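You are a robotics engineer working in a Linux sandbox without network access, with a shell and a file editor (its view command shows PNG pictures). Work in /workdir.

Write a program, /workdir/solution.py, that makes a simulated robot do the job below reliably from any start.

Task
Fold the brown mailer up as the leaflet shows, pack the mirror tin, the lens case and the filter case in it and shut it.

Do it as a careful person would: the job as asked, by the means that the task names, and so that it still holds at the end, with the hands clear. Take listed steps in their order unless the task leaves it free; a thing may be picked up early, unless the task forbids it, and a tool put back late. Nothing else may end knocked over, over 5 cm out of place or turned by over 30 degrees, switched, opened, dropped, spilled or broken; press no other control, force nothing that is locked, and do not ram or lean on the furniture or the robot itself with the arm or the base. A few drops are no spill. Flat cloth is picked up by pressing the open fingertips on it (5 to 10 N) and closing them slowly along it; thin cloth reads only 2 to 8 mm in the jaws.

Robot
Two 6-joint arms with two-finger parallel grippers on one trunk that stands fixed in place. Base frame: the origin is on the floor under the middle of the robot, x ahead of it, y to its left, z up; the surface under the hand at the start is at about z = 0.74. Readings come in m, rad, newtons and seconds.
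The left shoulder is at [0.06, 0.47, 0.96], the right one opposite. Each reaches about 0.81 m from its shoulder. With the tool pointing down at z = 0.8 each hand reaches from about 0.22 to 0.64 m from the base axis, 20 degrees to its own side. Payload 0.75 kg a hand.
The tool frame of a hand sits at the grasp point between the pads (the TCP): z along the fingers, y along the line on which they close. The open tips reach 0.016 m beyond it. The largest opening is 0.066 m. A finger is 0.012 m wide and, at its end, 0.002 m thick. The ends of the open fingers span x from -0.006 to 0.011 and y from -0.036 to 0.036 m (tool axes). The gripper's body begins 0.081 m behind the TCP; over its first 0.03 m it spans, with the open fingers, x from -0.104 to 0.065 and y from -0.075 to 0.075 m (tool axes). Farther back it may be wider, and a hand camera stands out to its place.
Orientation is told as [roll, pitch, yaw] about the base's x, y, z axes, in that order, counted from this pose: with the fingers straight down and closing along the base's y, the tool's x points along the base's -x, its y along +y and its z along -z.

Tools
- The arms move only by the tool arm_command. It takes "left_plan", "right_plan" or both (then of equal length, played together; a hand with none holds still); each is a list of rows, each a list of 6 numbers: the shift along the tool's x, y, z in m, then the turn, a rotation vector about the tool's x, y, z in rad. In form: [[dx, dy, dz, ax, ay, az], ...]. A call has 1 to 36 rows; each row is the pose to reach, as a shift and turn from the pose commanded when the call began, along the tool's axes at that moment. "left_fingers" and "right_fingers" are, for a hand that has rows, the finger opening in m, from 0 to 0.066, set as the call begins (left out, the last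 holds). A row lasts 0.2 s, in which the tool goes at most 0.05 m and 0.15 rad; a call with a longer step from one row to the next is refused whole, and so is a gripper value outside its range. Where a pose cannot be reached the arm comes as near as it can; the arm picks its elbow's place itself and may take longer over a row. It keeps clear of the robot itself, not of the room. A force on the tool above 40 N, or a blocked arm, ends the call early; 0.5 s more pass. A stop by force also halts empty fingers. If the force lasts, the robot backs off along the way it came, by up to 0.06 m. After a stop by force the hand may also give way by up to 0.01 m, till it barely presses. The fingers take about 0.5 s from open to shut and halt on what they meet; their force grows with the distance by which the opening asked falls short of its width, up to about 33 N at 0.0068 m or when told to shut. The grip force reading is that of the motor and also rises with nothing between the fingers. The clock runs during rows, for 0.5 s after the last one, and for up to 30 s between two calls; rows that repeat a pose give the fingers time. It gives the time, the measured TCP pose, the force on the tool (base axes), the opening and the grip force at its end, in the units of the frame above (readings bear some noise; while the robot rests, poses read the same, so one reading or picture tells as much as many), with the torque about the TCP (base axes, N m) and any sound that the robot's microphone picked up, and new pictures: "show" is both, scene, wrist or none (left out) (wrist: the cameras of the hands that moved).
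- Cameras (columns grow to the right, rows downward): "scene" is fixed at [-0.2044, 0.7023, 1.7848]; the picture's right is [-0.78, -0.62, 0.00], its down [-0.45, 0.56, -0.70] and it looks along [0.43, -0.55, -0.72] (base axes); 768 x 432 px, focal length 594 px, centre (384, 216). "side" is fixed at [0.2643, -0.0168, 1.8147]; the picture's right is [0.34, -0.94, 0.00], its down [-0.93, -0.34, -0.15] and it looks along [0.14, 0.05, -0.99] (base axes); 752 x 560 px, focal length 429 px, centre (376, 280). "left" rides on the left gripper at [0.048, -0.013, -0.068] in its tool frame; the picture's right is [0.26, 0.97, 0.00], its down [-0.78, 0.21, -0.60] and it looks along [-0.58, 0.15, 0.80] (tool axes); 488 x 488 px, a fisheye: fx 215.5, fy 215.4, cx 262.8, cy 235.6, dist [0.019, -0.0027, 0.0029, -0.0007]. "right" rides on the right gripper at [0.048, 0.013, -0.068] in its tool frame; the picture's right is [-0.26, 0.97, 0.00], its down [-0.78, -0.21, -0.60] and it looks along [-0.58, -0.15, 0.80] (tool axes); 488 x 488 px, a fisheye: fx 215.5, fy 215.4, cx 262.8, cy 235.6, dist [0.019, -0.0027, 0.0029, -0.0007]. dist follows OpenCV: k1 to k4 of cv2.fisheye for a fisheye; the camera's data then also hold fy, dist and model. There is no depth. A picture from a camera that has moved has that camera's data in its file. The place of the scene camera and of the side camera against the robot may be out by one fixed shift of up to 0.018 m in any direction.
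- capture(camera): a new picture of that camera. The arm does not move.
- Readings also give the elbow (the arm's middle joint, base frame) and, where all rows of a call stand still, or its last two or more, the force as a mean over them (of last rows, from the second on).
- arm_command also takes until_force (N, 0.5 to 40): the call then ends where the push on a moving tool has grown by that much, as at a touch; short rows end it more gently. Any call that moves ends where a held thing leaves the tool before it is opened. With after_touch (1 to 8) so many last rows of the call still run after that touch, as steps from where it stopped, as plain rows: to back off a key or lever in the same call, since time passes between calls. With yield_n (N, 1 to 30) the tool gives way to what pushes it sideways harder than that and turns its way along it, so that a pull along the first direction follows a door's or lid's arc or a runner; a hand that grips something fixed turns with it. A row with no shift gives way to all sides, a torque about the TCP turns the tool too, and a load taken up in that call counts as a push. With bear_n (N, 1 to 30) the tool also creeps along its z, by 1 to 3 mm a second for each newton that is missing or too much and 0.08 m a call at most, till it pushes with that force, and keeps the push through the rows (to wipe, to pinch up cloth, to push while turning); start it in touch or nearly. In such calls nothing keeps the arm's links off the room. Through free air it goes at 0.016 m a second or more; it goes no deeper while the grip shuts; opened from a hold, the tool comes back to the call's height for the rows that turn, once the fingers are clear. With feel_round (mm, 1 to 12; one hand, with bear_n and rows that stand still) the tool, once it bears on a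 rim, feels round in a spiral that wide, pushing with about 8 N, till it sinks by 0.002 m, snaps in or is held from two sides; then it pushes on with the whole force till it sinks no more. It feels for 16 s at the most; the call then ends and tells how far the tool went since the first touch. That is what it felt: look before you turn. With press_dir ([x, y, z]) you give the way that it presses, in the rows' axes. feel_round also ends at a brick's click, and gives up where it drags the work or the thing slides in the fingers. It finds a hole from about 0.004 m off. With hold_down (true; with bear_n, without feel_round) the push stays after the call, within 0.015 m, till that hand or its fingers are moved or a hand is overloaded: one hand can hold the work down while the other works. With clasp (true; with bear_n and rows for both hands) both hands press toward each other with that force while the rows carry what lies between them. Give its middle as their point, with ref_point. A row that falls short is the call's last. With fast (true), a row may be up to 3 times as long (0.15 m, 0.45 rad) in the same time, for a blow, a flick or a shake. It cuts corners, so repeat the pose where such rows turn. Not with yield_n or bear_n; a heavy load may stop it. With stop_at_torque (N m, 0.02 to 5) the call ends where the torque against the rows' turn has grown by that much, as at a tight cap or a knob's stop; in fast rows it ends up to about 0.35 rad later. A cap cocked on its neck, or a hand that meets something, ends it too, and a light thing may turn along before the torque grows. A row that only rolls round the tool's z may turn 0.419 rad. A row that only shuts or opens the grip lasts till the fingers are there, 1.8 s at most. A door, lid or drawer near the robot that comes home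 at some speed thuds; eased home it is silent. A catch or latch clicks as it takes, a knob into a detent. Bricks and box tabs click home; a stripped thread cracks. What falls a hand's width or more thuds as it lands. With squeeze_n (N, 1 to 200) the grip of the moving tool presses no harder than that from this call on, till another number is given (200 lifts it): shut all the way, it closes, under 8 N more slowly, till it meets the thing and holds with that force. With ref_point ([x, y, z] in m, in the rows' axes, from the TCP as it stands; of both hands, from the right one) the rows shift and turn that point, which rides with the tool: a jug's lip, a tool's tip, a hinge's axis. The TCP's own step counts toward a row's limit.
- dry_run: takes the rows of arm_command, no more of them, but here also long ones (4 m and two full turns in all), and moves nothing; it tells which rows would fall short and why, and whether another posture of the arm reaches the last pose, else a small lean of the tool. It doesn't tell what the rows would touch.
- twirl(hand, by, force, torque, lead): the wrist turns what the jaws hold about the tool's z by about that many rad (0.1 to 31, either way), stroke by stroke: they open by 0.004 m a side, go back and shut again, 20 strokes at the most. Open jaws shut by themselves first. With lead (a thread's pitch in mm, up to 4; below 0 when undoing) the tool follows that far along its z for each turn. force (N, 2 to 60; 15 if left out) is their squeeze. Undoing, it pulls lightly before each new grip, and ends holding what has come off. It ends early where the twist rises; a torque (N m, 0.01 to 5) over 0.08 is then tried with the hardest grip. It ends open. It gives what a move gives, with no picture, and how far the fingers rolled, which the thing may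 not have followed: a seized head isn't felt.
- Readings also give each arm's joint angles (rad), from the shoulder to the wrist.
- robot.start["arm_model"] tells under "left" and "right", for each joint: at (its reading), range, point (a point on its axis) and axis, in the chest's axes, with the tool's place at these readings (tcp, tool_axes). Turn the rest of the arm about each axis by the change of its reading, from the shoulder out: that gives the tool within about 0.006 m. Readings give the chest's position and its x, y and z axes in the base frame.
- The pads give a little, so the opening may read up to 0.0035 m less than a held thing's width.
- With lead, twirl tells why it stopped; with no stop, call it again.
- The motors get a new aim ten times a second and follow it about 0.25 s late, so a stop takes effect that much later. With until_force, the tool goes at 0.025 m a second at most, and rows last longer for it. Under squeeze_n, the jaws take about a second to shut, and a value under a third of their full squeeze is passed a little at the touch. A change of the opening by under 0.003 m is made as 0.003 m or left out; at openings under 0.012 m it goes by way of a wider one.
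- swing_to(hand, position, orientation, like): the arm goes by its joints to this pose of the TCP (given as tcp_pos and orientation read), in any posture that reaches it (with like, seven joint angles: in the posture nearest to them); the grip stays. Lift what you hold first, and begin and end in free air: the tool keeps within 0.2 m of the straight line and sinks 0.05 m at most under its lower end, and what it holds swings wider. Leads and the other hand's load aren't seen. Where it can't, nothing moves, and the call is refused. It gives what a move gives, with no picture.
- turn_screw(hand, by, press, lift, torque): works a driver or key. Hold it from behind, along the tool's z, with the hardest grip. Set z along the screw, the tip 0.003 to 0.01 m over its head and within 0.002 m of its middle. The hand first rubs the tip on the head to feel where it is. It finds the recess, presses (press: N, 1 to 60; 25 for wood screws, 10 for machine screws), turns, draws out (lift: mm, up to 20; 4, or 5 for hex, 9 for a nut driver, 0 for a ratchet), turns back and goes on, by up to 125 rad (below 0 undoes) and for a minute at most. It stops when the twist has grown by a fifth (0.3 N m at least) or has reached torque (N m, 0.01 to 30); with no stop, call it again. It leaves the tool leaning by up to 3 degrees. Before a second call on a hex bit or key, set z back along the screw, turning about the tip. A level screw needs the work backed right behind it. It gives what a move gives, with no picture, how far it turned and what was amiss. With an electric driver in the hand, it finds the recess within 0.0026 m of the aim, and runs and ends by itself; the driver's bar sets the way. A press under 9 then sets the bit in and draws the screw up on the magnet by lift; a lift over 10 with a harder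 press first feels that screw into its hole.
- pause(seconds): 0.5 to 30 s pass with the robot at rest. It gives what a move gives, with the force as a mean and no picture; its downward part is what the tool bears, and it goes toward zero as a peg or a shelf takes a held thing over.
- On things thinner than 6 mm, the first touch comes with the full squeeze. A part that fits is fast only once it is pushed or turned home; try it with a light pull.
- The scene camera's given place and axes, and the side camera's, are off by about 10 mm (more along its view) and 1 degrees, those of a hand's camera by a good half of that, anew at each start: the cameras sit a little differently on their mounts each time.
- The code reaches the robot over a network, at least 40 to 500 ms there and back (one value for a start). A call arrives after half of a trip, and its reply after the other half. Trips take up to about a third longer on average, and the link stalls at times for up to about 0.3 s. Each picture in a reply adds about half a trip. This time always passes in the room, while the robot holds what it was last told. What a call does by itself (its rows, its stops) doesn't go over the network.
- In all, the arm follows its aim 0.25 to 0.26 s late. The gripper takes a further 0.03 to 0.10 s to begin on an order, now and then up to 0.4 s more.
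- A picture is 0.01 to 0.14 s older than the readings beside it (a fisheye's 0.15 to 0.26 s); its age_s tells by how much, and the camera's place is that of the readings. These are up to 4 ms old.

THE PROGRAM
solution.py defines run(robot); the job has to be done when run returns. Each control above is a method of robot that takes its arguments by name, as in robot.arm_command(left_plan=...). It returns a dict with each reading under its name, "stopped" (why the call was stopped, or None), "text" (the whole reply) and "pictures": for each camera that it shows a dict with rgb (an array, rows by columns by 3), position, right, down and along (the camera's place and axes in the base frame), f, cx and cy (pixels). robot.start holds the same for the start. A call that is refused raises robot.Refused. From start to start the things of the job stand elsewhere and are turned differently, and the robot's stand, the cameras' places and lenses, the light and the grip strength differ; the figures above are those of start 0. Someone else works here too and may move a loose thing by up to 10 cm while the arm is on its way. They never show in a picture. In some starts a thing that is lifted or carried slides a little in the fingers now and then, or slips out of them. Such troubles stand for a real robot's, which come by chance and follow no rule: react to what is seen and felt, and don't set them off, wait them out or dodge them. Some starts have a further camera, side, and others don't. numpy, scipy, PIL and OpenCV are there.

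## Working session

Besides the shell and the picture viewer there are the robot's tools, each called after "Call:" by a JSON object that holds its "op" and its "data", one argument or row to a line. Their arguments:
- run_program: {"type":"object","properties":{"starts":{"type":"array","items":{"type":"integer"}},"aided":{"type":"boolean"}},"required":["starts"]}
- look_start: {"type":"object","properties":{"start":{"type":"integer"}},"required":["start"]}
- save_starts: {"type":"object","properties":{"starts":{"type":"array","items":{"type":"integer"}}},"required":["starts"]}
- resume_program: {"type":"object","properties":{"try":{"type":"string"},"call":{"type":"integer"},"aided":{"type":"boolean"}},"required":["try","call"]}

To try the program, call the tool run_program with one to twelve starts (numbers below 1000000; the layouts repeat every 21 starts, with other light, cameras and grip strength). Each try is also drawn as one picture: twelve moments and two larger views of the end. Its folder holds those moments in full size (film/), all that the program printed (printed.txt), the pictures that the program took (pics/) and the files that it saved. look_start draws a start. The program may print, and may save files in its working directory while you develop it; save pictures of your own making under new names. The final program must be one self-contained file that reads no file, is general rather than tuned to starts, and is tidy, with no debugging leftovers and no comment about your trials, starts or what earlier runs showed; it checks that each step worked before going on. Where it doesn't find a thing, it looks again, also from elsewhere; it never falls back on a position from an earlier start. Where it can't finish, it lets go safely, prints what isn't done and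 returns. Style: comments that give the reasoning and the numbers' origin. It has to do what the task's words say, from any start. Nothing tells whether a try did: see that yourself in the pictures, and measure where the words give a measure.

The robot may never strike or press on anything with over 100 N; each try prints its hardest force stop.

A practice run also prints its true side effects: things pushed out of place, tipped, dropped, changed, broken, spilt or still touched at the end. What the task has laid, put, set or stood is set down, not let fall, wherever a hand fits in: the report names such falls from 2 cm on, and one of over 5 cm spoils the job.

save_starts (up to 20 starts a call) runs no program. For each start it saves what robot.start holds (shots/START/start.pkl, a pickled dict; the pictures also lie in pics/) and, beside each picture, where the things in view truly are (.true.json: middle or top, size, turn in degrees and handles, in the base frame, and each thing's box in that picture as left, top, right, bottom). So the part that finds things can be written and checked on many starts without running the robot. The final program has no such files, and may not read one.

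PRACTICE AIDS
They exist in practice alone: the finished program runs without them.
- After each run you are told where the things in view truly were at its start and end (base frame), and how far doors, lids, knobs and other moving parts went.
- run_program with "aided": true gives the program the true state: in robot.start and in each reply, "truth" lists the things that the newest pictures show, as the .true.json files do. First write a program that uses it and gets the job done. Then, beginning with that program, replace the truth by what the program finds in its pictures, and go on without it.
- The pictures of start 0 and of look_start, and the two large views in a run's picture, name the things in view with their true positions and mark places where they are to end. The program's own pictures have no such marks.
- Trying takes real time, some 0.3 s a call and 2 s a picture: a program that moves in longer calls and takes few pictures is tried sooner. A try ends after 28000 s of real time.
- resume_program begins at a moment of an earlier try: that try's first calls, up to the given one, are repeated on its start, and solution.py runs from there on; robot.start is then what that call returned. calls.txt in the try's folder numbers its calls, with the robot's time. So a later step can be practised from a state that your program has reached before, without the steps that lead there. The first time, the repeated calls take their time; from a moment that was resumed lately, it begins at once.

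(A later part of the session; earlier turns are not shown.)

```bash
cd /workdir && cat src/g_fold.py
```

```text
# ----------------------------------------------------------------------------------------------------------- folding
#
# A crease resists with about 1 N m for each metre, and springs back by about half: folded to 50 degrees it rests near
# 15, from 100 near 50, from 170 near 90. Held for ten seconds it rests some 10 degrees farther. So each panel is
# folded well past square. The pads do not slide on card, so a fingertip keeps to its panel's own arc.
# In each step F is the hand that folds and G the hand that holds the mailer down. A step returns the angles at which
# it should have left the creases; the pictures then tell whether it did.

EAR_DONE = 70


@contextmanager
def holding_flat(G, x, y, R, force, fingers, height):
    """Bears on flat card meanwhile. The hand comes and goes a little from the front, past the upright lid."""
    over, near, on = G.tip([x, y - 16, height], R), G.tip([x, y, 16], R), G.tip([x, y, 5], R)
    G.go(over, fingers, travel=True)
    G.go([near, on, G.tip([x, y, 5], R, 0, -force * UP)], step=15)
    yield
    G.go([on, near, over], step=30)


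def crease_by_edge(F, crease, y, reach, angle):
    """Raises a flap that lies flat by friction: the outer pad presses on its free edge and takes it along its arc.

    A fingertip is too blunt to get under 3 mm card, but it does get under the flap as this leaves it.
    """
    R, out, foot = aim(0, 85, 90), A([1., 0, 0]), A([crease, y, 0.])

    def at(p, push=(0, 0, 0)):
        return F.tip(foot + p, R, -OPEN / 2, push)

    F.go(at(out * (reach + 9) + 90 * UP), OPEN, travel=True)
    F.go(at(out * (reach + 9) + 10 * UP), step=30)
    F.go([at(out * (reach + 9)), at(out * (reach + 9), -7 * UP)], step=5, hold=1)
    foot[2] = np.clip(F.where(-OPEN / 2)[2], -4, 2)     # the tip's height is read to 3 mm only, so the table is felt
    plan = [at(out * (reach + 9), -3 * UP)] + [at(out * reach, -3 * UP - 3 * out)]
    plan += [at(out * reach, -3 * UP - 8 * out)] * 2 + [at(out * reach, -8 * out)]
    for c, s in map(cs, np.arange(5, angle + 1, 5)):
        plan.append(at(out * (reach * c + CARD / 2 * s) + UP * reach * s, -8 * (out * c + UP * s)))
    F.go(plan, step=6, hold=8)
    F.go([at(out * (reach + 12) + 45 * UP), at(out * (reach + 25) + 80 * UP)])


def wall_point(side, x, angle, r, behind):
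    """A point r from the crease of the front (side -1) or back wall (+1), so far behind its middle plane."""
    c, s = cs(angle)
    return A([x, side * (HALF_WIDTH + r * c + behind * s), CARD / 2 + r * s - behind * c])


def crease_wing(F, G, mailer):
    """A lid wing is the way in under the lid, by which the back wall is raised."""
    with holding_flat(G, 40, 172, aim(10, 62), 18, 0, 90):
        crease_by_edge(F, WING_CREASE, 172, WING, 50)
    return {F.hand + ' wing': 16}


# The back wall's angle, and for the finger under the lid: its x, its slope, the hand's turn about the crease and the
# wrist's rise. The hand flattens as it gets room, lags in its turn to spare the wrist, and rises to clear the table.
LIFT = A([(0, 94, 29, 0, 0), (7, 92, 28, 6, 0), (14, 86, 24, 11, 0), (22, 78, 18, 18, 0), (35, 72, 10, 28, 0),
          (70, 72, 6, 56, 0), (90, 72, 0, 75, 0), (110, 72, -8, 83, 5), (130, 72, -14, 86, 12), (155, 72, -24, 86, 21)])


def under_lid(F, angle, r, force=0.):
    x, slope, turn, lift = (np.interp(angle, LIFT[:, 0], LIFT[:, i]) for i in (1, 2, 3, 4))
    c, s = cs(angle)
    return F.tip(wall_point(1, x, angle, r, 0), rot_y(-lift) @ rot_x(turn) @ aim(0, slope, 90), -OPEN / 2,
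                 force * A([0, -s, c]))


def lift_back(F, G, mailer):
    """While the pull is upward the base itself has to be held; the holder comes from the front to clear the lid."""
    with holding_flat(G, 35, 0, aim(-72, 50), 16, OPEN, 60):
        if mailer['back'] < 12:
            chisel = aim(0, 29, 90)
            F.go(F.tip([145, 170, 70], chisel, -OPEN / 2), OPEN, travel=True)
            F.go(F.tip([145, 170, 12], chisel, -OPEN / 2))
            F.go([F.tip([x, y, z], chisel, -OPEN / 2) for x, y, z in ((140, 168, 2), (120, 168, 1), (94, 166, 2))], step=8)
        else:
            F.go([backed(under_lid(F, mailer['back'] - 8, 115), 70, up) for up in (40, 0)], OPEN, travel=True)
            F.go(under_lid(F, mailer['back'] - 8, 115))
        F.go([under_lid(F, angle, 115, 1.5) for angle in (7, 14, 22, 35, 50, 65, 80, 93) if angle > mailer['back']], step=10)
        F.go([under_lid(F, angle, 115) for angle in (80, 65, 50, 34)], step=15)
        F.go([backed(under_lid(F, 34, 115), 80), backed(under_lid(F, 34, 115), 90, 60)], step=30)
    return dict(back=40)


def fold_back(F, G, mailer):
    """The lid now comes down over the base, so the holder stands aside, on the side wall's crease."""
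    start, r = min(mailer['back'], 85), 100
    with holding_flat(G, 147, 10, aim(0, 55), 24, OPEN, 55):
        F.go([backed(under_lid(F, start - 12, r), 90, up) for up in (50, 0)], OPEN, travel=True)
        F.go(under_lid(F, start - 12, r))
        # Past about 150 degrees the ears bear on the side walls and stop it.
        F.go([under_lid(F, angle, r, 2) for angle in (50, 65, 80, 95, 110, 122, 134, 144, 152) if angle > start], step=12)
        F.rig.call('pause', seconds=15)
        F.go([under_lid(F, angle, r) for angle in (135, 120, 105, 90, 75, 68)], step=15)
        F.go(backed(under_lid(F, 68, r), 95))
    return dict(back=85, lid=10)


def crease_front(F, G, mailer):
    """One fingertip stands on the base by the crease, the other grips the front wall's edge, and the hand tips over."""
    def stand(z, tilt, force=0., inside=4., half=OPEN / 2):
        return F.tip([22, inside - HALF_WIDTH, z], rot_x(tilt) @ aim(0, 90), -half, -force * UP)

    F.go(stand(100, 2.4), OPEN, travel=True)
    F.go(stand(12, 2.4), step=30)
    F.go([stand(3, 2.4), stand(3, 2.4, 16)], step=5, hold=1)
    F.go(stand(3, 2.4, 16), WALL - 4, hold=5, squeeze_n=15)
    half = F.rig.opening(F.hand) / 2
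    F.go(stand(3, -32, 16, 4 - OPEN / 2 + half, half), turn=3.5, hold=6)
    F.go(stand(3, -10, 10, 4 - OPEN / 2 + half, half), turn=6)
    F.go([stand(3, -10), stand(3, -10), stand(70, -10)], OPEN, squeeze_n=200)
    return dict(front=12)


def behind_front(F, x, opening, angle, force=0., out=0.):
    """Up to 85 degrees the front pad carries the wall's edge; from there its tip pushes on the wall's face."""
    c, s = cs(angle)
    R = rot_x(np.interp(angle, (30, 80, 100, 170), (15, 12, 12, 25))) @ aim(0, 78)
    under = np.interp(angle, (12, 45), (10, 8))
    if angle <= 85:
        p = A([x, -HALF_WIDTH - WALL * c - CARD / 2 * s - out + under * .22, WALL * s - under])
    else:
        p = wall_point(-1, x, angle, 48, CARD / 2) + [0, -out, 1.3]
    push = np.interp(angle, (12, 40), (0, 1)) * A([0, s, c]) + np.interp(angle, (45, 80), (1.7, 0)) * A([0, c, -s])
    return F.tip(p, R, opening / 2, force * push)


def lift_front(F, G, mailer):
    at, start = partial(behind_front, F, 35, OPEN), max(12, mailer['front'] - 3)
    with holding_flat(G, 60, -15, aim(0, 58), 22, 0, 110):
        F.go(backed(at(start, out=9), 0, 70), OPEN, travel=True)
        F.go(at(start, out=9), step=15)
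        F.go([at(angle, 3) for angle in (start, start, 20, 28, 36, 45, 55, 65, 75, 85, 97) if angle >= start], step=8)
        F.go([at(85), at(65), at(45, out=8), backed(at(45, out=8), 0, 50)], step=15)
    return dict(front=43)


def fold_front(F, G, mailer):
    """The wall now comes down over the base, so the holder stands aside, and the push is as near it as can be."""
    at, start = partial(behind_front, F, -30, 24), min(mailer['front'], 85)
    with holding_flat(G, 149, 0, aim(0, 52), 27, OPEN, 100):
        F.go([F.tip([60, -75, 110], aim(0, 70)), backed(at(start, out=8), 0, 40)], 24, travel=True)
        F.go(at(start, out=8))
        F.go([at(angle, 3) for angle in (38, 50, 62, 74, 85, 95, 105, 115, 130, 142, 155, 165) if angle > start], step=8)
        F.rig.call('pause', seconds=15)
        F.go([at(angle) for angle in (150, 135, 120, 100)] + [at(100, out=16), backed(at(100, out=20), 0, 60)], step=12)
    return {'front': 90, 'left front ear': -22, 'right front ear': -22}     # the side walls have bent the ears back


def swing_flap(F, at, pinch, start):
    """Folds an ear or a wing: one finger takes it round, then both pinch it flat on its panel.

    at(angle, opening, force) is the waypoint with the leading fingertip on the flap, pinch the one about the panel.
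    From 110 degrees on the other finger backs the panel, which the flap would else push out of square. Gives the angle
    at which the flap should rest: a pinch of more than one card's thickness tells that it came along.
    """
    F.go(backed(at(start - 14, 54), 60, 20), 54, travel=True)
    F.go(at(start - 14, 54))
    F.go([at(angle, 54, 1.5) for angle in (10, 30, 50, 70, 90, 108) if angle > start], step=10)
    for angle, opening in ((115, 35), (135, 28), (152, 20)):
        F.go(at(angle, opening, 1.5), opening, step=5)
    F.go(pinch, 2, step=7, hold=9, squeeze_n=15)
    pinched = F.rig.opening(F.hand) > CARD + 1
    F.go([pinch, pinch, at(130, 54), at(110, 54), at(90, 54), backed(at(80, 54), 60)], 54, step=12, squeeze_n=200)
    return 94 if pinched else 30


def finger_gap(angle):
    """From a flap's middle plane to the fingertip: at first the pad's length meets the flap's edge, then the tip."""
    return np.interp(angle, (-30, 25, 60, 130, 170), (14, 5, 2, 1.5, 1.5))


def fold_ear(F, side, wall, start):
    # The hand lies flat under the lid's wing for the back ear; for the front ear its wrist needs it steeper.
    height, R = (35, aim(0, 26)) if side > 0 else (23, aim(5, 46))
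    foot = A([0, side * HALF_WIDTH, CARD / 2])

    def at(angle, opening, force=0.):
        c, s = cs(angle)
        gap = finger_gap(angle) + (side < 0) * np.interp(angle, (0, 40, 90, 150), (1, 4, 1, 0))
        lean = rot_x(side * (np.interp(angle, (60, 110), (wall, 85)) - 90))
        return F.tip(foot + lean @ [EAR_CREASE + 33 * c + gap * s, side * (gap * c - 33 * s), height],
                     lean @ R if side > 0 else R, side * opening / 2, force * A([-s, -side * c, 0]))

    return swing_flap(F, at, F.tip(foot + [63, -side * CARD / 2, height], R), start)


def fold_ears(F, G, mailer):
    # An ear jams on the side wall if its own wall leans in past square. The holder prevents that: the back of its
    # half open finger stops the front wall, the end of its rail stops the lid.
    changes = {}
    with holding_flat(G, 22, -13, aim(0, 58), 16, 30, 110):
        for side, wall in ((-1, 'front'), (1, 'back')):
            ear = f'{F.hand} {wall} ear'
            if mailer[ear] < EAR_DONE:
                changes[ear] = fold_ear(F, side, np.clip(mailer[wall], 70, 86), min(mailer[ear], 0))
    return changes


@contextmanager
def holding_front(G, x, wall, force):
    """Pinches the front wall, sets it square and bears down on it meanwhile."""
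    def at(z, y=-HALF_WIDTH, force=0.):
        return G.tip([x + (z - 42) * .3, y, z], aim(0, 60), 0, -force * UP)

    y, aside = wall_point(-1, 0, wall, 42, 0)[1], G.tip([170, -80, 110], aim(0, 60))
    G.go([aside, at(76, -80)], 30, travel=True)
    G.go([at(70, y), at(42, y)])
    G.go(at(42), 0, hold=4, squeeze_n=200)
    G.go(at(42, force=force), hold=1)
    yield
    G.go(at(42), hold=1)
    G.go(at(42), 30, hold=2)
    G.go([at(72), at(76, -80), aside], step=30)


def carry(goal, F, G, mailer):
    """Slides the mailer by its front wall, once no panel is left that lies flat."""
    with holding_front(F, -20, mailer['front'], 0):
        F.anchor(goal)
    return goal


@contextmanager
def holding_ear(G, wall):
    """Pinches the back ear, or the finished side wall round it, and bears down, which pulls the back wall square."""
    def at(wall, force=0.):
        lean = rot_x(wall - 90)
        return G.tip(A([EAR_CREASE, HALF_WIDTH, CARD / 2]) + lean @ [0, -32, 20], lean @ rot_x(30) @ aim(0, 90, -90), 0,
                     -force * UP)

    aside = G.tip([170, -30, 115], rot_x(20) @ aim(0, 80, -90))
    G.go([aside, backed(at(wall), 70)], 30, travel=True)
    G.go(at(wall))
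    G.go(at(wall), 0, hold=4, squeeze_n=200)
    G.go(at(91, 12), step=4, turn=3.5, hold=1)
    yield
    G.go(at(90), hold=1)
    G.go(at(90), 30, hold=2)
    G.go([backed(at(90), 70), aside], step=30)


def lid_point(x, lid, s, inside=0.):
    """A point s along the lid from its crease and so far off its inner face; lid is 0 upright and 90 shut."""
    c, n = cs(lid)
    return A([x, HALF_WIDTH - s * n - inside * c, CARD / 2 + WALL + s * c - inside * n])


def lean_lid(F, G, mailer):
    """Bends the lid and one wing back a little. A wing that leans in is caught by the side wall as that comes up."""
    def at(lid, azimuth, inside=CARD / 2, x=64):
        return F.tip(lid_point(x, lid, 55, inside), rot_x(min(lid, 0) / 2) @ aim(azimuth, 18), -OPEN / 2)

    lid = mailer['lid']
    clear = 12 + WING * cs(np.clip(mailer[F.hand + ' wing'], 0, 60))[1]
    with holding_ear(G, mailer['back']):
        F.go(at(lid, 0, clear, 165), OPEN, travel=True)
        F.go(at(lid, 0, clear))
        F.go([at(lid, 15), at(lid / 2 - 14, 15), at(-28, 15)], step=8, hold=5)
        F.go([at(-8, 5, 14), at(-8, 0, 25, 165)], step=15)
    return {'lid': -4, 'back': 84, F.hand + ' wing': 0}


def crease_side(F, G, mailer):
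    with holding_front(G, 50, mailer['front'], 16):
        crease_by_edge(F, HALF_LENGTH + OUTER + TOP, -25, INNER, 55)
    return {'front': 90, F.hand + ' top': 7, F.hand + ' inner': 7}


def on_inner(F, outer, top, inner, r, slope, opening=0., force=0., down=0.):
    """The leading fingertip on the inner wall, r from its crease, for these angles of the side's three creases."""
    total = outer + top + inner
    x, z = (A([HALF_LENGTH, CARD / 2]) + OUTER * A(cs(outer)) + TOP * A(cs(outer + top)) + r * A(cs(total))
            + np.interp(total, (13, 75, 130, 170), (7, 3.7, 3.7, 1.5)) * A(cs(total - 90)))
    c, s = cs(total + 90)
    tilt = np.interp(outer, (0, 54, 74, 89), (0, 12, 12, 25))     # to the front, to clear the upright lid
    return F.tip([x, -12, z], rot_x(tilt) @ aim(0, slope, 90), opening / 2, force * A([c, 0, s]) - down * UP)


def lift_side(F, G, mailer):
    """A fingertip far out under the inner wall lifts the whole side, which then rests half way up."""
    at, R = partial(on_inner, F), aim(0, 50, 90)
    with holding_front(G, 50, mailer['front'], 16):
        F.go(F.tip([223, -15, 75], R), 0, travel=True)
        F.go([F.tip([223, -15, 10], R), F.tip([223, -15, 2.5], R)])
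        F.go([F.tip([209, -15, 2.5], R), F.tip([204, -15, 14], R, 0, [-2, 0, 1]), at(0, 7, 38, 45, 50, 0, 2)], step=6)
        F.go([at(outer, 7, inner, 45, slope, 0, 2) for outer, inner, slope in (
            (8, 36, 50), (16, 32, 50), (26, 28, 50), (36, 26, 50), (47, 25, 55), (58, 25, 62), (70, 25, 72),
            (82, 25, 76), (92, 25, 78))], step=12)
        F.go([at(outer, 3, 15, 45, slope) for outer, slope in ((75, 68), (55, 52), (30, 42))]
             + [backed(at(30, 3, 15, 45, 42), 40, 40)], step=25)
    return side_wall(F.hand, HALF_UP)


ASTRIDE = rot_x(23) @ aim(0, 90, 90)        # a finger on either side of a side wall, the hand clear of the upright lid


def roll_side(F, G, mailer):
    """Stands the outer wall up, rolls the inner wall over the ears and locks it."""
    outer, top, inner = (mailer[f'{F.hand} {strip}'] for strip in STRIPS)

    def at(outer, least_top, least_inner, *arguments):
        return on_inner(F, outer, max(top - 4, least_top), max(inner - 4, least_inner), *arguments)

    # The ear of a back wall that leans out stands too high for the top strip to fold over it.
    with holding_ear(G, mailer['back']):
        first = at(min(outer - 10, 45), 3, 15, 17, 40, 40)
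        F.go(backed(first, 50, 30), 40, travel=True)
        F.go(first)
        # The push is close to the narrow top strip, so that this is folded too and not only the inner wall.
        F.go([at(angle, 5, 20, 17, slope, 40, 1.5) for angle, slope in ((45, 43), (60, 53), (75, 68), (91, 80))], step=8)
        F.go([at(91, *angles, 18, slope, 40, 2, 2) for *angles, slope in ((35, 28, 85), (60, 34, 88), (85, 42, 90))], step=5)
        # With the other finger behind the outer wall, the hand wipes the inner wall down and pinches it at its foot.
        clicks = F.rig.clicks
        for z, opening in ((36, 36), (24, 34), (13, 32)):
            F.go(F.tip([83 + (36 - z) / 23, -8, z], ASTRIDE), opening, step=5)
        F.go(F.tip([90, -8, 12], ASTRIDE), 0, step=2, hold=5, squeeze_n=14)
    F.go(F.tip([87, -8, 13], ASTRIDE), 20, hold=2, squeeze_n=200)
    return dict(click_home(F, clicks), back=89)


def lock_side(F, G, mailer):
    """For a side wall that stands but was not heard to click."""
    F.go([F.tip([170, -25, 115], ASTRIDE), F.tip([88, -25, 105], ASTRIDE)], 40, travel=True)
    return click_home(F, F.rig.clicks)


def click_home(F, clicks):
    """The tab stands over its slot. Gripped at the top and rolled inward, the inner wall sinks till it clicks."""
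    def rolled(angle, force=0.):
        return F.tip(A([93., -8, 53]) + rot_y(-angle) @ [-3, 0, -4], rot_y(-angle) @ ASTRIDE, 0, -force * UP)

    F.go(F.tip([88, -8, 49], ASTRIDE), step=8, hold=1)
    F.go(rolled(0), 0, hold=8, squeeze_n=17)
    for angle in (8, 14, 20):       # farther, the hand only levers itself up
        F.go(rolled(angle, 6), turn=2.3, hold=1)
        if F.rig.clicks > clicks:
            break
    # A wall that has not caught springs open, and would wedge between half open fingers.
    F.go(rolled(angle), OPEN, hold=3, squeeze_n=200)
    F.go([rolled(10), F.tip([90, -25, 105], ASTRIDE), F.tip([170, -25, 115], ASTRIDE)])
    return side_wall(F.hand, LOCKED)


@contextmanager
def pressing_side(G, x):
    """Bears on a side wall's top strip meanwhile, from outside and low, which leaves the lid its way."""
    def at(x, z, force=0.):
        return G.tip([x, -12, z], aim(3, 24), 0, -force * UP)

    G.go(at(140, 100), 0, travel=True)
    G.go([at(x, 76), at(x, 65.5), at(x, 65.5, 20)], step=12, hold=1)
    yield
    G.go([at(x, 66), at(96, 78), at(170, 100)])


def seat_side(F, G, mailer):
    """The tab clicks with the top strip still 10 degrees short. A finger across its inner edge presses it level."""
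    with pressing_side(F, 79):
        F.rig.call('pause', seconds=1)
    return {}


def lid_angle(mailer):
    """0 upright and 90 shut, however the back wall leans."""
    return mailer['lid'] + mailer['back'] - 90


def tuck_point(x, lid, tuck, r, inside=0.):
    c, n = cs(lid + tuck)
    return lid_point(x, lid, LID) + [0, -r * n - inside * c, r * c - inside * n]


def fold_wing(F, G, mailer):
    lid = lid_angle(mailer)
    R = rot_x(lid) @ aim(0, 15)

    def at(angle, opening, force=0.):
        (c, s), gap = cs(angle), finger_gap(angle)
        return F.tip(lid_point(WING_CREASE + 33 * c + gap * s, lid, 48, 33 * s - gap * c), R, opening / 2,
                     force * A([-s, -c, 0]))

    with holding_front(G, -35, mailer['front'], 18):        # across the middle, near the push, or the mailer would spin
        angle = swing_flap(F, at, F.tip(lid_point(55, lid, 48, CARD / 2), R), min(mailer[F.hand + ' wing'], 0) - 6)
    return {F.hand + ' wing': angle}


def fold_tuck(F, G, mailer):
    """A push would only tip the lid, whose crease is as soft. So the flap is gripped from the side and twisted."""
    lid, start = lid_angle(mailer), mailer['tuck']

    def at(angle, x=62):
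        return F.tip(tuck_point(x, lid, angle, 35), rot_x(lid + angle) @ aim(0, 12, 180))

    with pressing_side(G, 88.5):
        F.go(at(start, 160), 40, travel=True)
        F.go(at(start))
        F.go(at(start), 0, hold=4, squeeze_n=200)
        F.go([at(angle) for angle in np.linspace(start, 108, 11)], hold=10)
        F.go([at(angle) for angle in (90, 75, 62, 54)])
        F.go(at(54), 24, hold=2)
        F.go(at(54, 160))
    return dict(tuck=50)


def shut_lid(F, G, mailer):
    """The front finger brings the lid down by its flap. With the rear one on the lid, the jaws then curl the flap in."""
    def on_flap(lid, tuck, force=0., drag=0., gap=3.):
        c, n = cs(lid + tuck)
        R = rot_x(np.interp(lid, (0, 45), (20, 0))) @ aim(0, 66)        # the upright lid's far side is out of reach
        return F.tip(tuck_point(-15, lid, tuck, 32, -gap), R, 27, force * A([0, -c, -n]) + drag * A([0, -n, c]))

    def on_lid(lid, tilt, opening, force):
        c, n = cs(lid)
        return F.tip(lid_point(-15, lid, 56, -3), rot_x(tilt) @ aim(0, 66), -opening / 2, force * A([0, -c, -n]))

    lid, tuck, aside = lid_angle(mailer), mailer['tuck'], F.tip([170, 10, 215], aim(0, 66))
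    if lid < 62:
        with pressing_side(G, 88.5):
            F.go([aside, on_flap(lid, tuck - 39, gap=12)], 54, travel=True)
            path = [(0, 68, 1.5, 0), (3, 84, 3, 0), (14, 88, 3, .5), (25, 90, 3, .5), (35, 92, 3, .8), (45, 95, 3.5, .8)]
            F.go([on_flap(lid, min(tuck, 90))] + [on_flap(max(least, lid), angle, *push)
                                                  for least, angle, *push in path if angle > tuck], step=8)
            # The flap's tip reaches the front wall's top with the lid at 60 degrees. From 105 degrees on it passes
            # inside, at 121 it jams on the wings; jaws of 43 mm hold it between these.
            F.go(on_lid(max(lid, 46), max(lid - 45, 1), 43, 2.5), 43, hold=3)
            F.go([on_lid(angle, angle - 45, 43, 2.5) for angle in (52, 57, 62, 67) if angle > lid], step=6, turn=4)
            F.go(on_lid(69, 10, 60, 3), 60, hold=2)
    else:
        F.go([aside, backed(on_lid(lid, 0, 60, 0), 0, 30)], 60, travel=True)
    F.go([on_lid(angle, 0, 60, force) for angle, force in ((76, 4), (82, 4), (88, 5), (92, 10))], step=6, hold=8)
    F.go([on_lid(90, 0, 60, 0), F.tip([25, -40, 130], aim(0, 66))])
    return dict(lid=90, tuck=89, back=90)
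```

```bash
cd /workdir && cat src/h_job.py && cat build.py && ls src exp* 2>/dev/null
```

```text
# ----------------------------------------------------------------------------------------------------------- the job

# The flat blank lies near the robot so that its lid clears the leaflet. With the back wall up it moves out, to give
# the hands room between the front wall and the robot's stand.
FLAT_SPOT, WORK_SPOT = spot(315., 0.), spot(390., 0.)
WORK_ZONE = 345.        # to either side: the side wall's edge, an open hand beyond it and half a thing

HOME = (170, 0, 135), aim(0, 50)        # each camera looks at the mailer from its side
OVERVIEW = (230, 0, 230), aim(0, 65)
OUTLOOKS = [((480, 0, 260), aim(0, 80)), ((330, 120, 260), aim(-30, 75)), ((330, -60, 260), aim(0, 85, 60))]
# Poses round the blank that turn each joint far enough to tell its offset from the others.
TOUR = [((150, 0, 130), aim(0, 50)), ((150, 0, 100), aim(0, 28)), ((120, 20, 120), aim(0, 45, 90)),
        ((60, 20, 130), aim(0, 85, 90)), ((50, 0, 130), aim(0, 80)), ((60, -10, 130), rot_x(10) @ aim(0, 85, -90))]
ROUNDS = 'right', 'right', 'left', 'left', 'right', 'left'      # the hand that folds, attempt by attempt


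def in_reach(points):
    return (points[..., 0] > 190) & (points[..., 0] < 680) & (points[..., 1] > -520)


class Job:
    def __init__(self, robot):
        self.rig = Rig(robot)
        self.mailer, self.spot = None, FLAT_SPOT
        self.things = {}            # name: x, y and turn, as last seen on the table
        self.packed = {}            # name: x and y in the mailer's frame
        self.sightings, self.places = [], []
        self.slack = 2              # how far the mailer may stray, in units of 12 mm and 3 degrees

    # ---- finding out where things are

    def pictures(self, plans):
        self.rig.move(plans, dict.fromkeys(plans, OPEN), travel=True, hold=2, show='wrist')
        return [View(self.rig.arms[hand], self.rig.last) for hand in plans]

    def pictures_from(self, pose, place=WORK_SPOT):
        return self.pictures({hand: Side(self.rig, hand, place).tip(*pose) for hand in HANDS})

    def survey(self, views=()):
        """Finds the flat blank, calibrates the arms on it and finds the things. Gives the views of the table."""
        for outlook in OUTLOOKS:
            views = [*views, *self.pictures_from(outlook), *self.pictures_from(OVERVIEW)]
            self.mailer = find_blank(views)
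            tour = self.calibrate() if self.mailer else None
            if tour:
                break
            views = []
        else:
            raise Trouble('the flat blank is not to be seen')
        views += tour
        for view in views:
            view.locate()
        for name in THINGS:
            self.search(name, views)
        return views

    def calibrate(self):
        """Each hand in turn looks at the flat blank from all round. Gives the views, or None if they disagree."""
        views = []
        for hand in HANDS:
            y = min(self.mailer['y'], 20) if hand == 'right' else max(self.mailer['y'], -20)
            side = Side(self.rig, hand, spot(np.clip(self.mailer['x'], 330, 400), y))
            for pose in TOUR:
                views += self.pictures({hand: side.tip(*pose)})
            side.go(side.tip(*OVERVIEW), travel=True)
        arms, places = self.rig.arms, self.places + [[self.mailer[key] for key in PLACE]]
        before = {hand: (arm.offsets, arm.mount) for hand, arm in arms.items()}
        mounts = {hand: fit_mount([view for view in views if view.arm.hand == hand]) for hand in HANDS}
        if not self.sightings:
            for hand in HANDS:
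                arms[hand].mount = mounts[hand][0]
        for reaches in ((30, 30, 20, 12, 6, 3), (12, 6, 3, 3)):
            turn, origin, sightings = rot_z(self.mailer['yaw']), A([self.mailer['x'], self.mailer['y'], TABLE]), []
            for view in views:
                view.locate()
                _, ((p, R),), share = fit_mailer([view], self.mailer, {}, (20, 4), reaches)
                if share > .7:
                    sightings.append((view, len(self.places), (turn.T @ (p - origin), turn.T @ R)))
            if min(sum(view.arm.hand == hand for view, _, _ in sightings) for hand in HANDS) < 3:
                break
            places, misses = calibrate(arms, mounts, self.sightings + sightings, places)
            self.mailer = flat_mailer(*places[-1])
        else:
            if np.percentile(misses, 75) < 5:
                self.sightings, self.places = self.sightings + sightings, places.tolist()
                for hand in HANDS:
                    self.rig.take_over(hand)
                return views
        for hand, arm in arms.items():
            arm.offsets, arm.mount = before[hand]
        return None

    def search(self, name, views=()):
        """Finds a thing on the table in these views, or else in new ones from elsewhere."""
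        for pose in (None, *OUTLOOKS, OVERVIEW) if views else (*OUTLOOKS, OVERVIEW):
            views = [*views, *(self.pictures_from(pose) if pose else ())]
            self.things[name] = find_thing(name, views, in_reach)
            if self.things[name] is not None:
                return
        del self.things[name]
        raise Trouble(f'the {name} is not to be seen')

    def look(self, changes):
        """Follows the mailer through a step; if it is not where it should be, searches for it."""
        x, y = pivot(dict(self.mailer, **changes))
        place, found = spot(np.clip(x - 35, 315, 430), np.clip(y, -60, 60)), []
        for hand, arm in self.rig.arms.items():
            if not arm.sure:
                side = Side(self.rig, hand, place)
                side.go(side.tip(*HOME), OPEN, travel=True)
                self.rig.swing(hand, side.tip(*HOME))
        for pose, far in ((HOME, False), (HOME, True), (OVERVIEW, True), (OUTLOOKS[1], True)):
            found.append(follow_mailer(self.pictures_from(pose, place), self.mailer, changes, far))
            mailer, share = max(found, key=lambda pair: pair[1])
            if share > .8:
                break
        if share < .65:
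            raise Trouble('the mailer is not to be seen')
        self.mailer = mailer

    def look_inside(self):
        side = Side(self.rig, 'left' if self.mailer['y'] > 0 else 'right', self.mailer)
        view, = self.pictures({side.hand: side.tip([0, -20, 130], aim(0, 90, -90))})
        side.go(side.tip([170, -20, 135], aim(0, 80, -70)), travel=True)
        mailer, (view.pose,), _ = fit_mailer([view], self.mailer, dict(x=4, y=4, yaw=1, lid=3), (1.5, .4), (10, 6, 3, 3))
        found = {name: find_thing(name, [view], lambda p: np.all(abs(in_frame(mailer, p)) < [68, 34], -1), packed=True)
                 for name in THINGS}
        self.packed = {name: in_frame(mailer, thing[:2]) for name, thing in found.items() if thing is not None}

    # ---- taking a step

    def attempt(self, step, hand):
        """Takes a step, and looks what has come of it. If it is cut short, the hands let go first."""
        try:
            changes = step(Side(self.rig, hand, self.mailer), Side(self.rig, OTHER[hand], self.mailer), self.mailer)
            self.rig.effort, self.slack = 1., 2
        except Trouble as trouble:
            print(f'A step was broken off: {trouble}.')
            changes, self.slack = {}, 1
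            self.rig.back_off(hand)
            self.rig.back_off(OTHER[hand])
        self.look(changes)

    def centre(self):
        """Brings the mailer to its spot if it has strayed from there, turning it by up to 50 degrees at a stroke."""
        for slack in (self.slack, *[1] * 10, 2):
            mailer = self.mailer
            away, turn = np.linalg.norm(pivot(self.spot) - pivot(mailer)), wrap(self.spot['yaw'] - mailer['yaw'])
            if away < 12 * slack and abs(turn) < 3 * slack:
                return
            turn = 0 if away > 50 and abs(turn) > 20 else turn / np.ceil(abs(turn) / 50 + 1e-6)
            goal = about(pivot(self.spot), mailer['yaw'] + turn)
            if max(mailer['left outer'], mailer['right outer']) > 8 and mailer['front'] > 60:
                self.attempt(partial(carry, goal), 'right' if turn < 0 else 'left')
            else:
                flat = max(mailer[name] for name in HINGES) < 6
                self.attempt(partial(drag, goal, HANDLES if flat else both_halves([(125, 0)])), 'right')
        raise Trouble('the mailer does not come to its spot')

    def fold(self, step, hand):
        self.centre()
        self.attempt(step, hand)

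    def repeat(self, step, hands, done):
        for hand in hands:
            if not done():
                self.fold(step, hand)
        if not done():
            raise Trouble('the card does not stay folded')

    # ---- handling the things

    @contextmanager
    def carrying(self, grip):
        """Looks at a thing from right above and picks it up. If the way on fails, the thing is put back."""
        name = grip.name
        for _ in range(5):
            if name not in self.things:
                self.search(name)
            side, before = grip.frame(self.rig, self.things[name]), self.things.pop(name)[:2]
            view, = self.pictures({side.hand: grip.pose(side, 0, 0, 90)})
            thing = find_thing(name, [view], lambda p: np.linalg.norm(p - before, axis=-1) < 150)
            if thing is not None:
                self.things[name] = thing
                if np.linalg.norm(thing[:2] - before) < 25:
                    break
        else:
            raise Trouble(f'the {name} does not lie still')
        side = grip.frame(self.rig, self.things[name])
        side.go(grip.pose(side, 0, 0, 50), travel=True)
        side.go(grip.pose(side, 0, 0, 0), step=15, hold=1)
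        side.go(grip.pose(side, 0, 0, 0), 0, hold=4, squeeze_n=200)
        grip.check(side)
        try:
            side.go(grip.pose(side, 0, 0, LOW), hold=1)
            grip.check(side)
            yield side.hand
        except Trouble:
            self.rig.take_over(side.hand)
            p, R = self.rig.pose(side.hand)
            if self.rig.opening(side.hand) > 10:
                side.go([(A([*p[:2], TABLE + HIGH + 30]), R), grip.pose(side, 0, 0, HIGH)], travel=True)
                grip.set_down(side)
            raise

    def needed_room(self, plan):
        """How far each cell lies outside what the blank sweeps on its way to its spot and what the hands work in."""
        way, (x, y, _) = pivot(FLAT_SPOT) - pivot(self.mailer), np.moveaxis(plan.points, -1, 0)
        swept = np.linalg.norm(plan.points[..., :2] - pivot(FLAT_SPOT), axis=2) < SWEEP
        for u in np.linspace(0, 1, 5):
            moved = dict(self.mailer, x=self.mailer['x'] + way[0] * u, y=self.mailer['y'] + way[1] * u)
            swept |= footprint(moved, plan.cell, swept.shape) > 0
        return np.min([clearance(~swept, plan) - 45, abs(y) - WORK_ZONE, x - 280], 0)

    def parking_place(self, name, plan):
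        """The nearest place on bare table that is not needed and leaves an open hand room."""
        bare = plan.mean(lambda warm, rosy, light: (abs(warm) < .12) & (abs(rosy) < .12) & (abs(light) < .45)) > .5
        x, y, _ = np.moveaxis(plan.points, -1, 0)
        for other, thing in self.things.items():
            bare[np.hypot(x - thing[0], y - thing[1]) < (48 if other == name else 36)] = other == name
        bare |= footprint(self.mailer, plan.cell, bare.shape) > 0
        room, thing = clearance(cv2.medianBlur(bare.astype(np.uint8), 3), plan), self.things[name]
        cost = np.hypot(x - thing[0], y - thing[1]) + np.hypot(x - 380, abs(y) - 380) + 20 * np.maximum(85 - room, 0)
        cost[(self.needed_room(plan) < 15) | (y * thing[1] < 0) | (x > 540) | (abs(y) > 590)] = np.inf
        return plan.points[np.unravel_index(cost.argmin(), cost.shape)][:2]

    def park(self, name, plan, F, G, mailer):
        """Leaves a thing out of the way with its length along x, as it is taken for packing."""
        grip = Grip(name)
        with self.carrying(grip) as hand:
            place = self.parking_place(name, plan)
            side = Side(self.rig, hand, spot(*place))
            side.go(grip.pose(side, 0, 0, LOW), travel=True)
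            grip.check(side)
        grip.set_down(side)
        self.things[name] = A([*place, 0.])
        return {}

    def put_in(self, name, F, G, mailer):
        """Sets a thing down in the middle of the widest free stretch, as far as that leaves the fingers room.

        The first two lie toward the lid. The filter case is held by its near end, where the fingers pass them.
        """
        grip, y = (Grip(name, 3, 14), -2) if name == 'filter case' else (Grip(name, 22), 16)
        taken = sorted((x - THINGS[other][1] / 2, x + THINGS[other][1] / 2) for other, (x, _) in self.packed.items())
        gaps = np.reshape([-PACKING_END[name], *np.ravel(taken), PACKING_END[name]], (-1, 2))
        middle = np.clip(max(gaps, key=np.diff).mean(), -24, 24) if taken else -24
        with self.carrying(grip) as hand:
            side, x = Side(self.rig, hand, mailer), middle * MIRROR[hand]
            side.go([grip.pose(side, 215, -10, LOW), grip.pose(side, 175, -10, HIGH)], travel=True)
            grip.check(side)
            side.go([grip.pose(side, 120, -10, HIGH), grip.pose(side, x, y, HIGH)], travel=True)
            for shift in (0, 4, -4, 8, -8, 0):      # a hand that stays high has the thing on a neighbour's edge
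                side.go(grip.pose(side, x + shift, y, 27), step=14)
                grip.check(side)
                side.go(grip.pose(side, x + shift, y, CARD), step=10, hold=1)
                if side.where()[2] < CARD + Grip.HEIGHT + 6:
                    break
        side.go(grip.pose(side, x + shift, y, CARD), grip.width + 6, hold=2)
        side.go([grip.pose(side, x + shift, y, 35), grip.pose(side, x, y, 85)], step=15)
        side.go(grip.pose(side, 170, -10, 110), travel=True)
        return {}

    # ---- the stages

    def lay_out(self):
        """Clears the middle of the table and lays the blank square there. The second round sees it from nearer by."""
        views = [View(arm, self.rig.last) for arm in self.rig.arms.values()]
        for hand in HANDS:
            self.rig.swing(hand, Side(self.rig, hand, WORK_SPOT).tip(*OVERVIEW))
        for first_views in (views, ()):
            plan = Plan(self.survey(first_views), 5, 0)
            self.look({})
            for name in list(THINGS) * 3:
                if name not in self.things:
                    self.search(name)
                column, row = np.round(plan.cell(self.things[name])).astype(int)
                if self.needed_room(plan)[row, column] < 0:
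                    self.attempt(partial(self.park, name, plan), 'left')
            self.centre()

    def back_wall(self):
        for hand in ROUNDS:
            if self.mailer['back'] < 12:
                self.fold(crease_wing, hand)
            if self.mailer['back'] < 28 and max(self.mailer[hand + ' wing'] + 5, self.mailer['back']) > 12:
                self.fold(lift_back, hand)
            if self.mailer['back'] >= 28:
                self.fold(fold_back, hand)
            if self.mailer['back'] > 72:
                self.spot = WORK_SPOT
                return
        raise Trouble('the back wall does not stand')

    def front_wall(self):
        for hand in ROUNDS:
            if self.mailer['front'] < 16:
                self.fold(crease_front, hand)
            if 7 < self.mailer['front'] < 28:
                self.fold(lift_front, hand)
            if self.mailer['front'] >= 28:
                self.fold(fold_front, hand)
            if self.mailer['front'] > 72:
                return
        raise Trouble('the front wall does not stand')

    def ears(self):
        for hand in ROUNDS[1:3]:
            self.repeat(fold_ears, [hand] * 4,
                        lambda: min(self.mailer[f'{hand} {wall} ear'] for wall in ('front', 'back')) >= EAR_DONE)

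    def side_walls(self):
        for hand in ROUNDS[:3]:
            if self.mailer['lid'] > 3 or self.mailer[hand + ' wing'] > 7:
                self.fold(lean_lid, hand)
        for hand in ROUNDS[1:3]:
            def angle(strip):
                return self.mailer[f'{hand} {strip}']

            clicks = self.rig.clicks
            for _ in range(5):
                if angle('outer') < 8:
                    self.fold(crease_side, hand)
                if angle('outer') < 25 and sum(map(angle, STRIPS)) > 9:
                    self.fold(lift_side, hand)
                if angle('outer') >= 25:
                    self.fold(roll_side if angle('outer') < 80 else lock_side, hand)
                if angle('outer') >= 80:
                    self.fold(seat_side, hand)
                if angle('outer') >= 80 and self.rig.clicks > clicks:
                    break
            if angle('outer') < 80:
                raise Trouble(f'the {hand} wall does not lock')

    def pack(self):
        """The fingers need 30 mm beside a thing, so the first two are set down short of their ends and pushed there."""
        for name in 'mirror tin', 'lens case', 'filter case':
            for _ in range(6):
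                if name not in self.packed:
                    self.fold(partial(self.put_in, name), 'left')
                elif name != 'filter case' and self.may_push(name):
                    self.fold(partial(push_to_end, name, self.packed[name]), 'left' if self.packed[name][0] > 0 else 'right')
                else:
                    break
                self.look_inside()
        if len(self.packed) < len(THINGS):
            raise Trouble(f'only these are seen in the mailer: {", ".join(self.packed)}')

    def may_push(self, name):
        """Whether a packed thing lies short of its end, with its half of the mailer to itself."""
        x = self.packed[name][0]
        return abs(x) + THINGS[name][1] / 2 < PACKING_END[name] - 7 and all(
            other * np.sign(x) < abs(x) - 65 for key, (other, _) in self.packed.items() if key != name)

    def flaps(self):
        for hand in ROUNDS[1:3]:
            self.repeat(fold_wing, [hand] * 4, lambda: self.mailer[hand + ' wing'] > 84)
        self.repeat(fold_tuck, ROUNDS[2:], lambda: self.mailer['tuck'] > 38)

    def lid(self):
        self.repeat(shut_lid, ROUNDS[2:], lambda: lid_angle(self.mailer) > 87)


def clearance(free, plan):
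    """For each cell, the distance to the nearest one that is not free."""
    return cv2.distanceTransform(free.astype(np.uint8), cv2.DIST_L2, 5) * plan.step


STAGES = [('laying the blank out', Job.lay_out), ('the back wall', Job.back_wall), ('the front wall', Job.front_wall),
          ('the ears', Job.ears), ('the side walls', Job.side_walls), ('packing', Job.pack),
          ('the wings and the tuck flap', Job.flaps), ('shutting the lid', Job.lid)]


def run(robot):
    job = Job(robot)
    for number, (_, stage) in enumerate(STAGES):
        try:
            stage(job)
        except Trouble as trouble:      # each step has let go and drawn the hands back by now
            print(f'Stopped, as {trouble}. Not done: {", ".join(name for name, _ in STAGES[number:])}.')
            return
    print('The mailer is folded, packed and shut.')
import sys,glob
# build.py -> final program;  build.py exp1 [run:call ...] -> with the development harness
parts=[open(f).read().rstrip('\n') for f in sorted(glob.glob('/workdir/src/[a-y]_*.py'))]
if len(sys.argv)>1:
    res={int(a.split(':')[0].split('start')[1]):'/workdir/runs/%s/state_%03d.pkl'%(a.split(':')[0],int(a.split(':')[1])) for a in sys.argv[2:]}
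    parts+=[open('/workdir/src/z_dev.py').read(),'RESUME=%r'%res,open('/workdir/src/z_%s.py'%sys.argv[1]).read()]
open('/workdir/solution.py','w').write('\n\n\n'.join(parts).rstrip('\n')+'\n')
src:
a_head.py
b_arm.py
c_model.py
d_view.py
e_fit.py
f_move.py
g_fold.py
h_job.py
z_dev.py
z_e2.py
z_exp1.py
```

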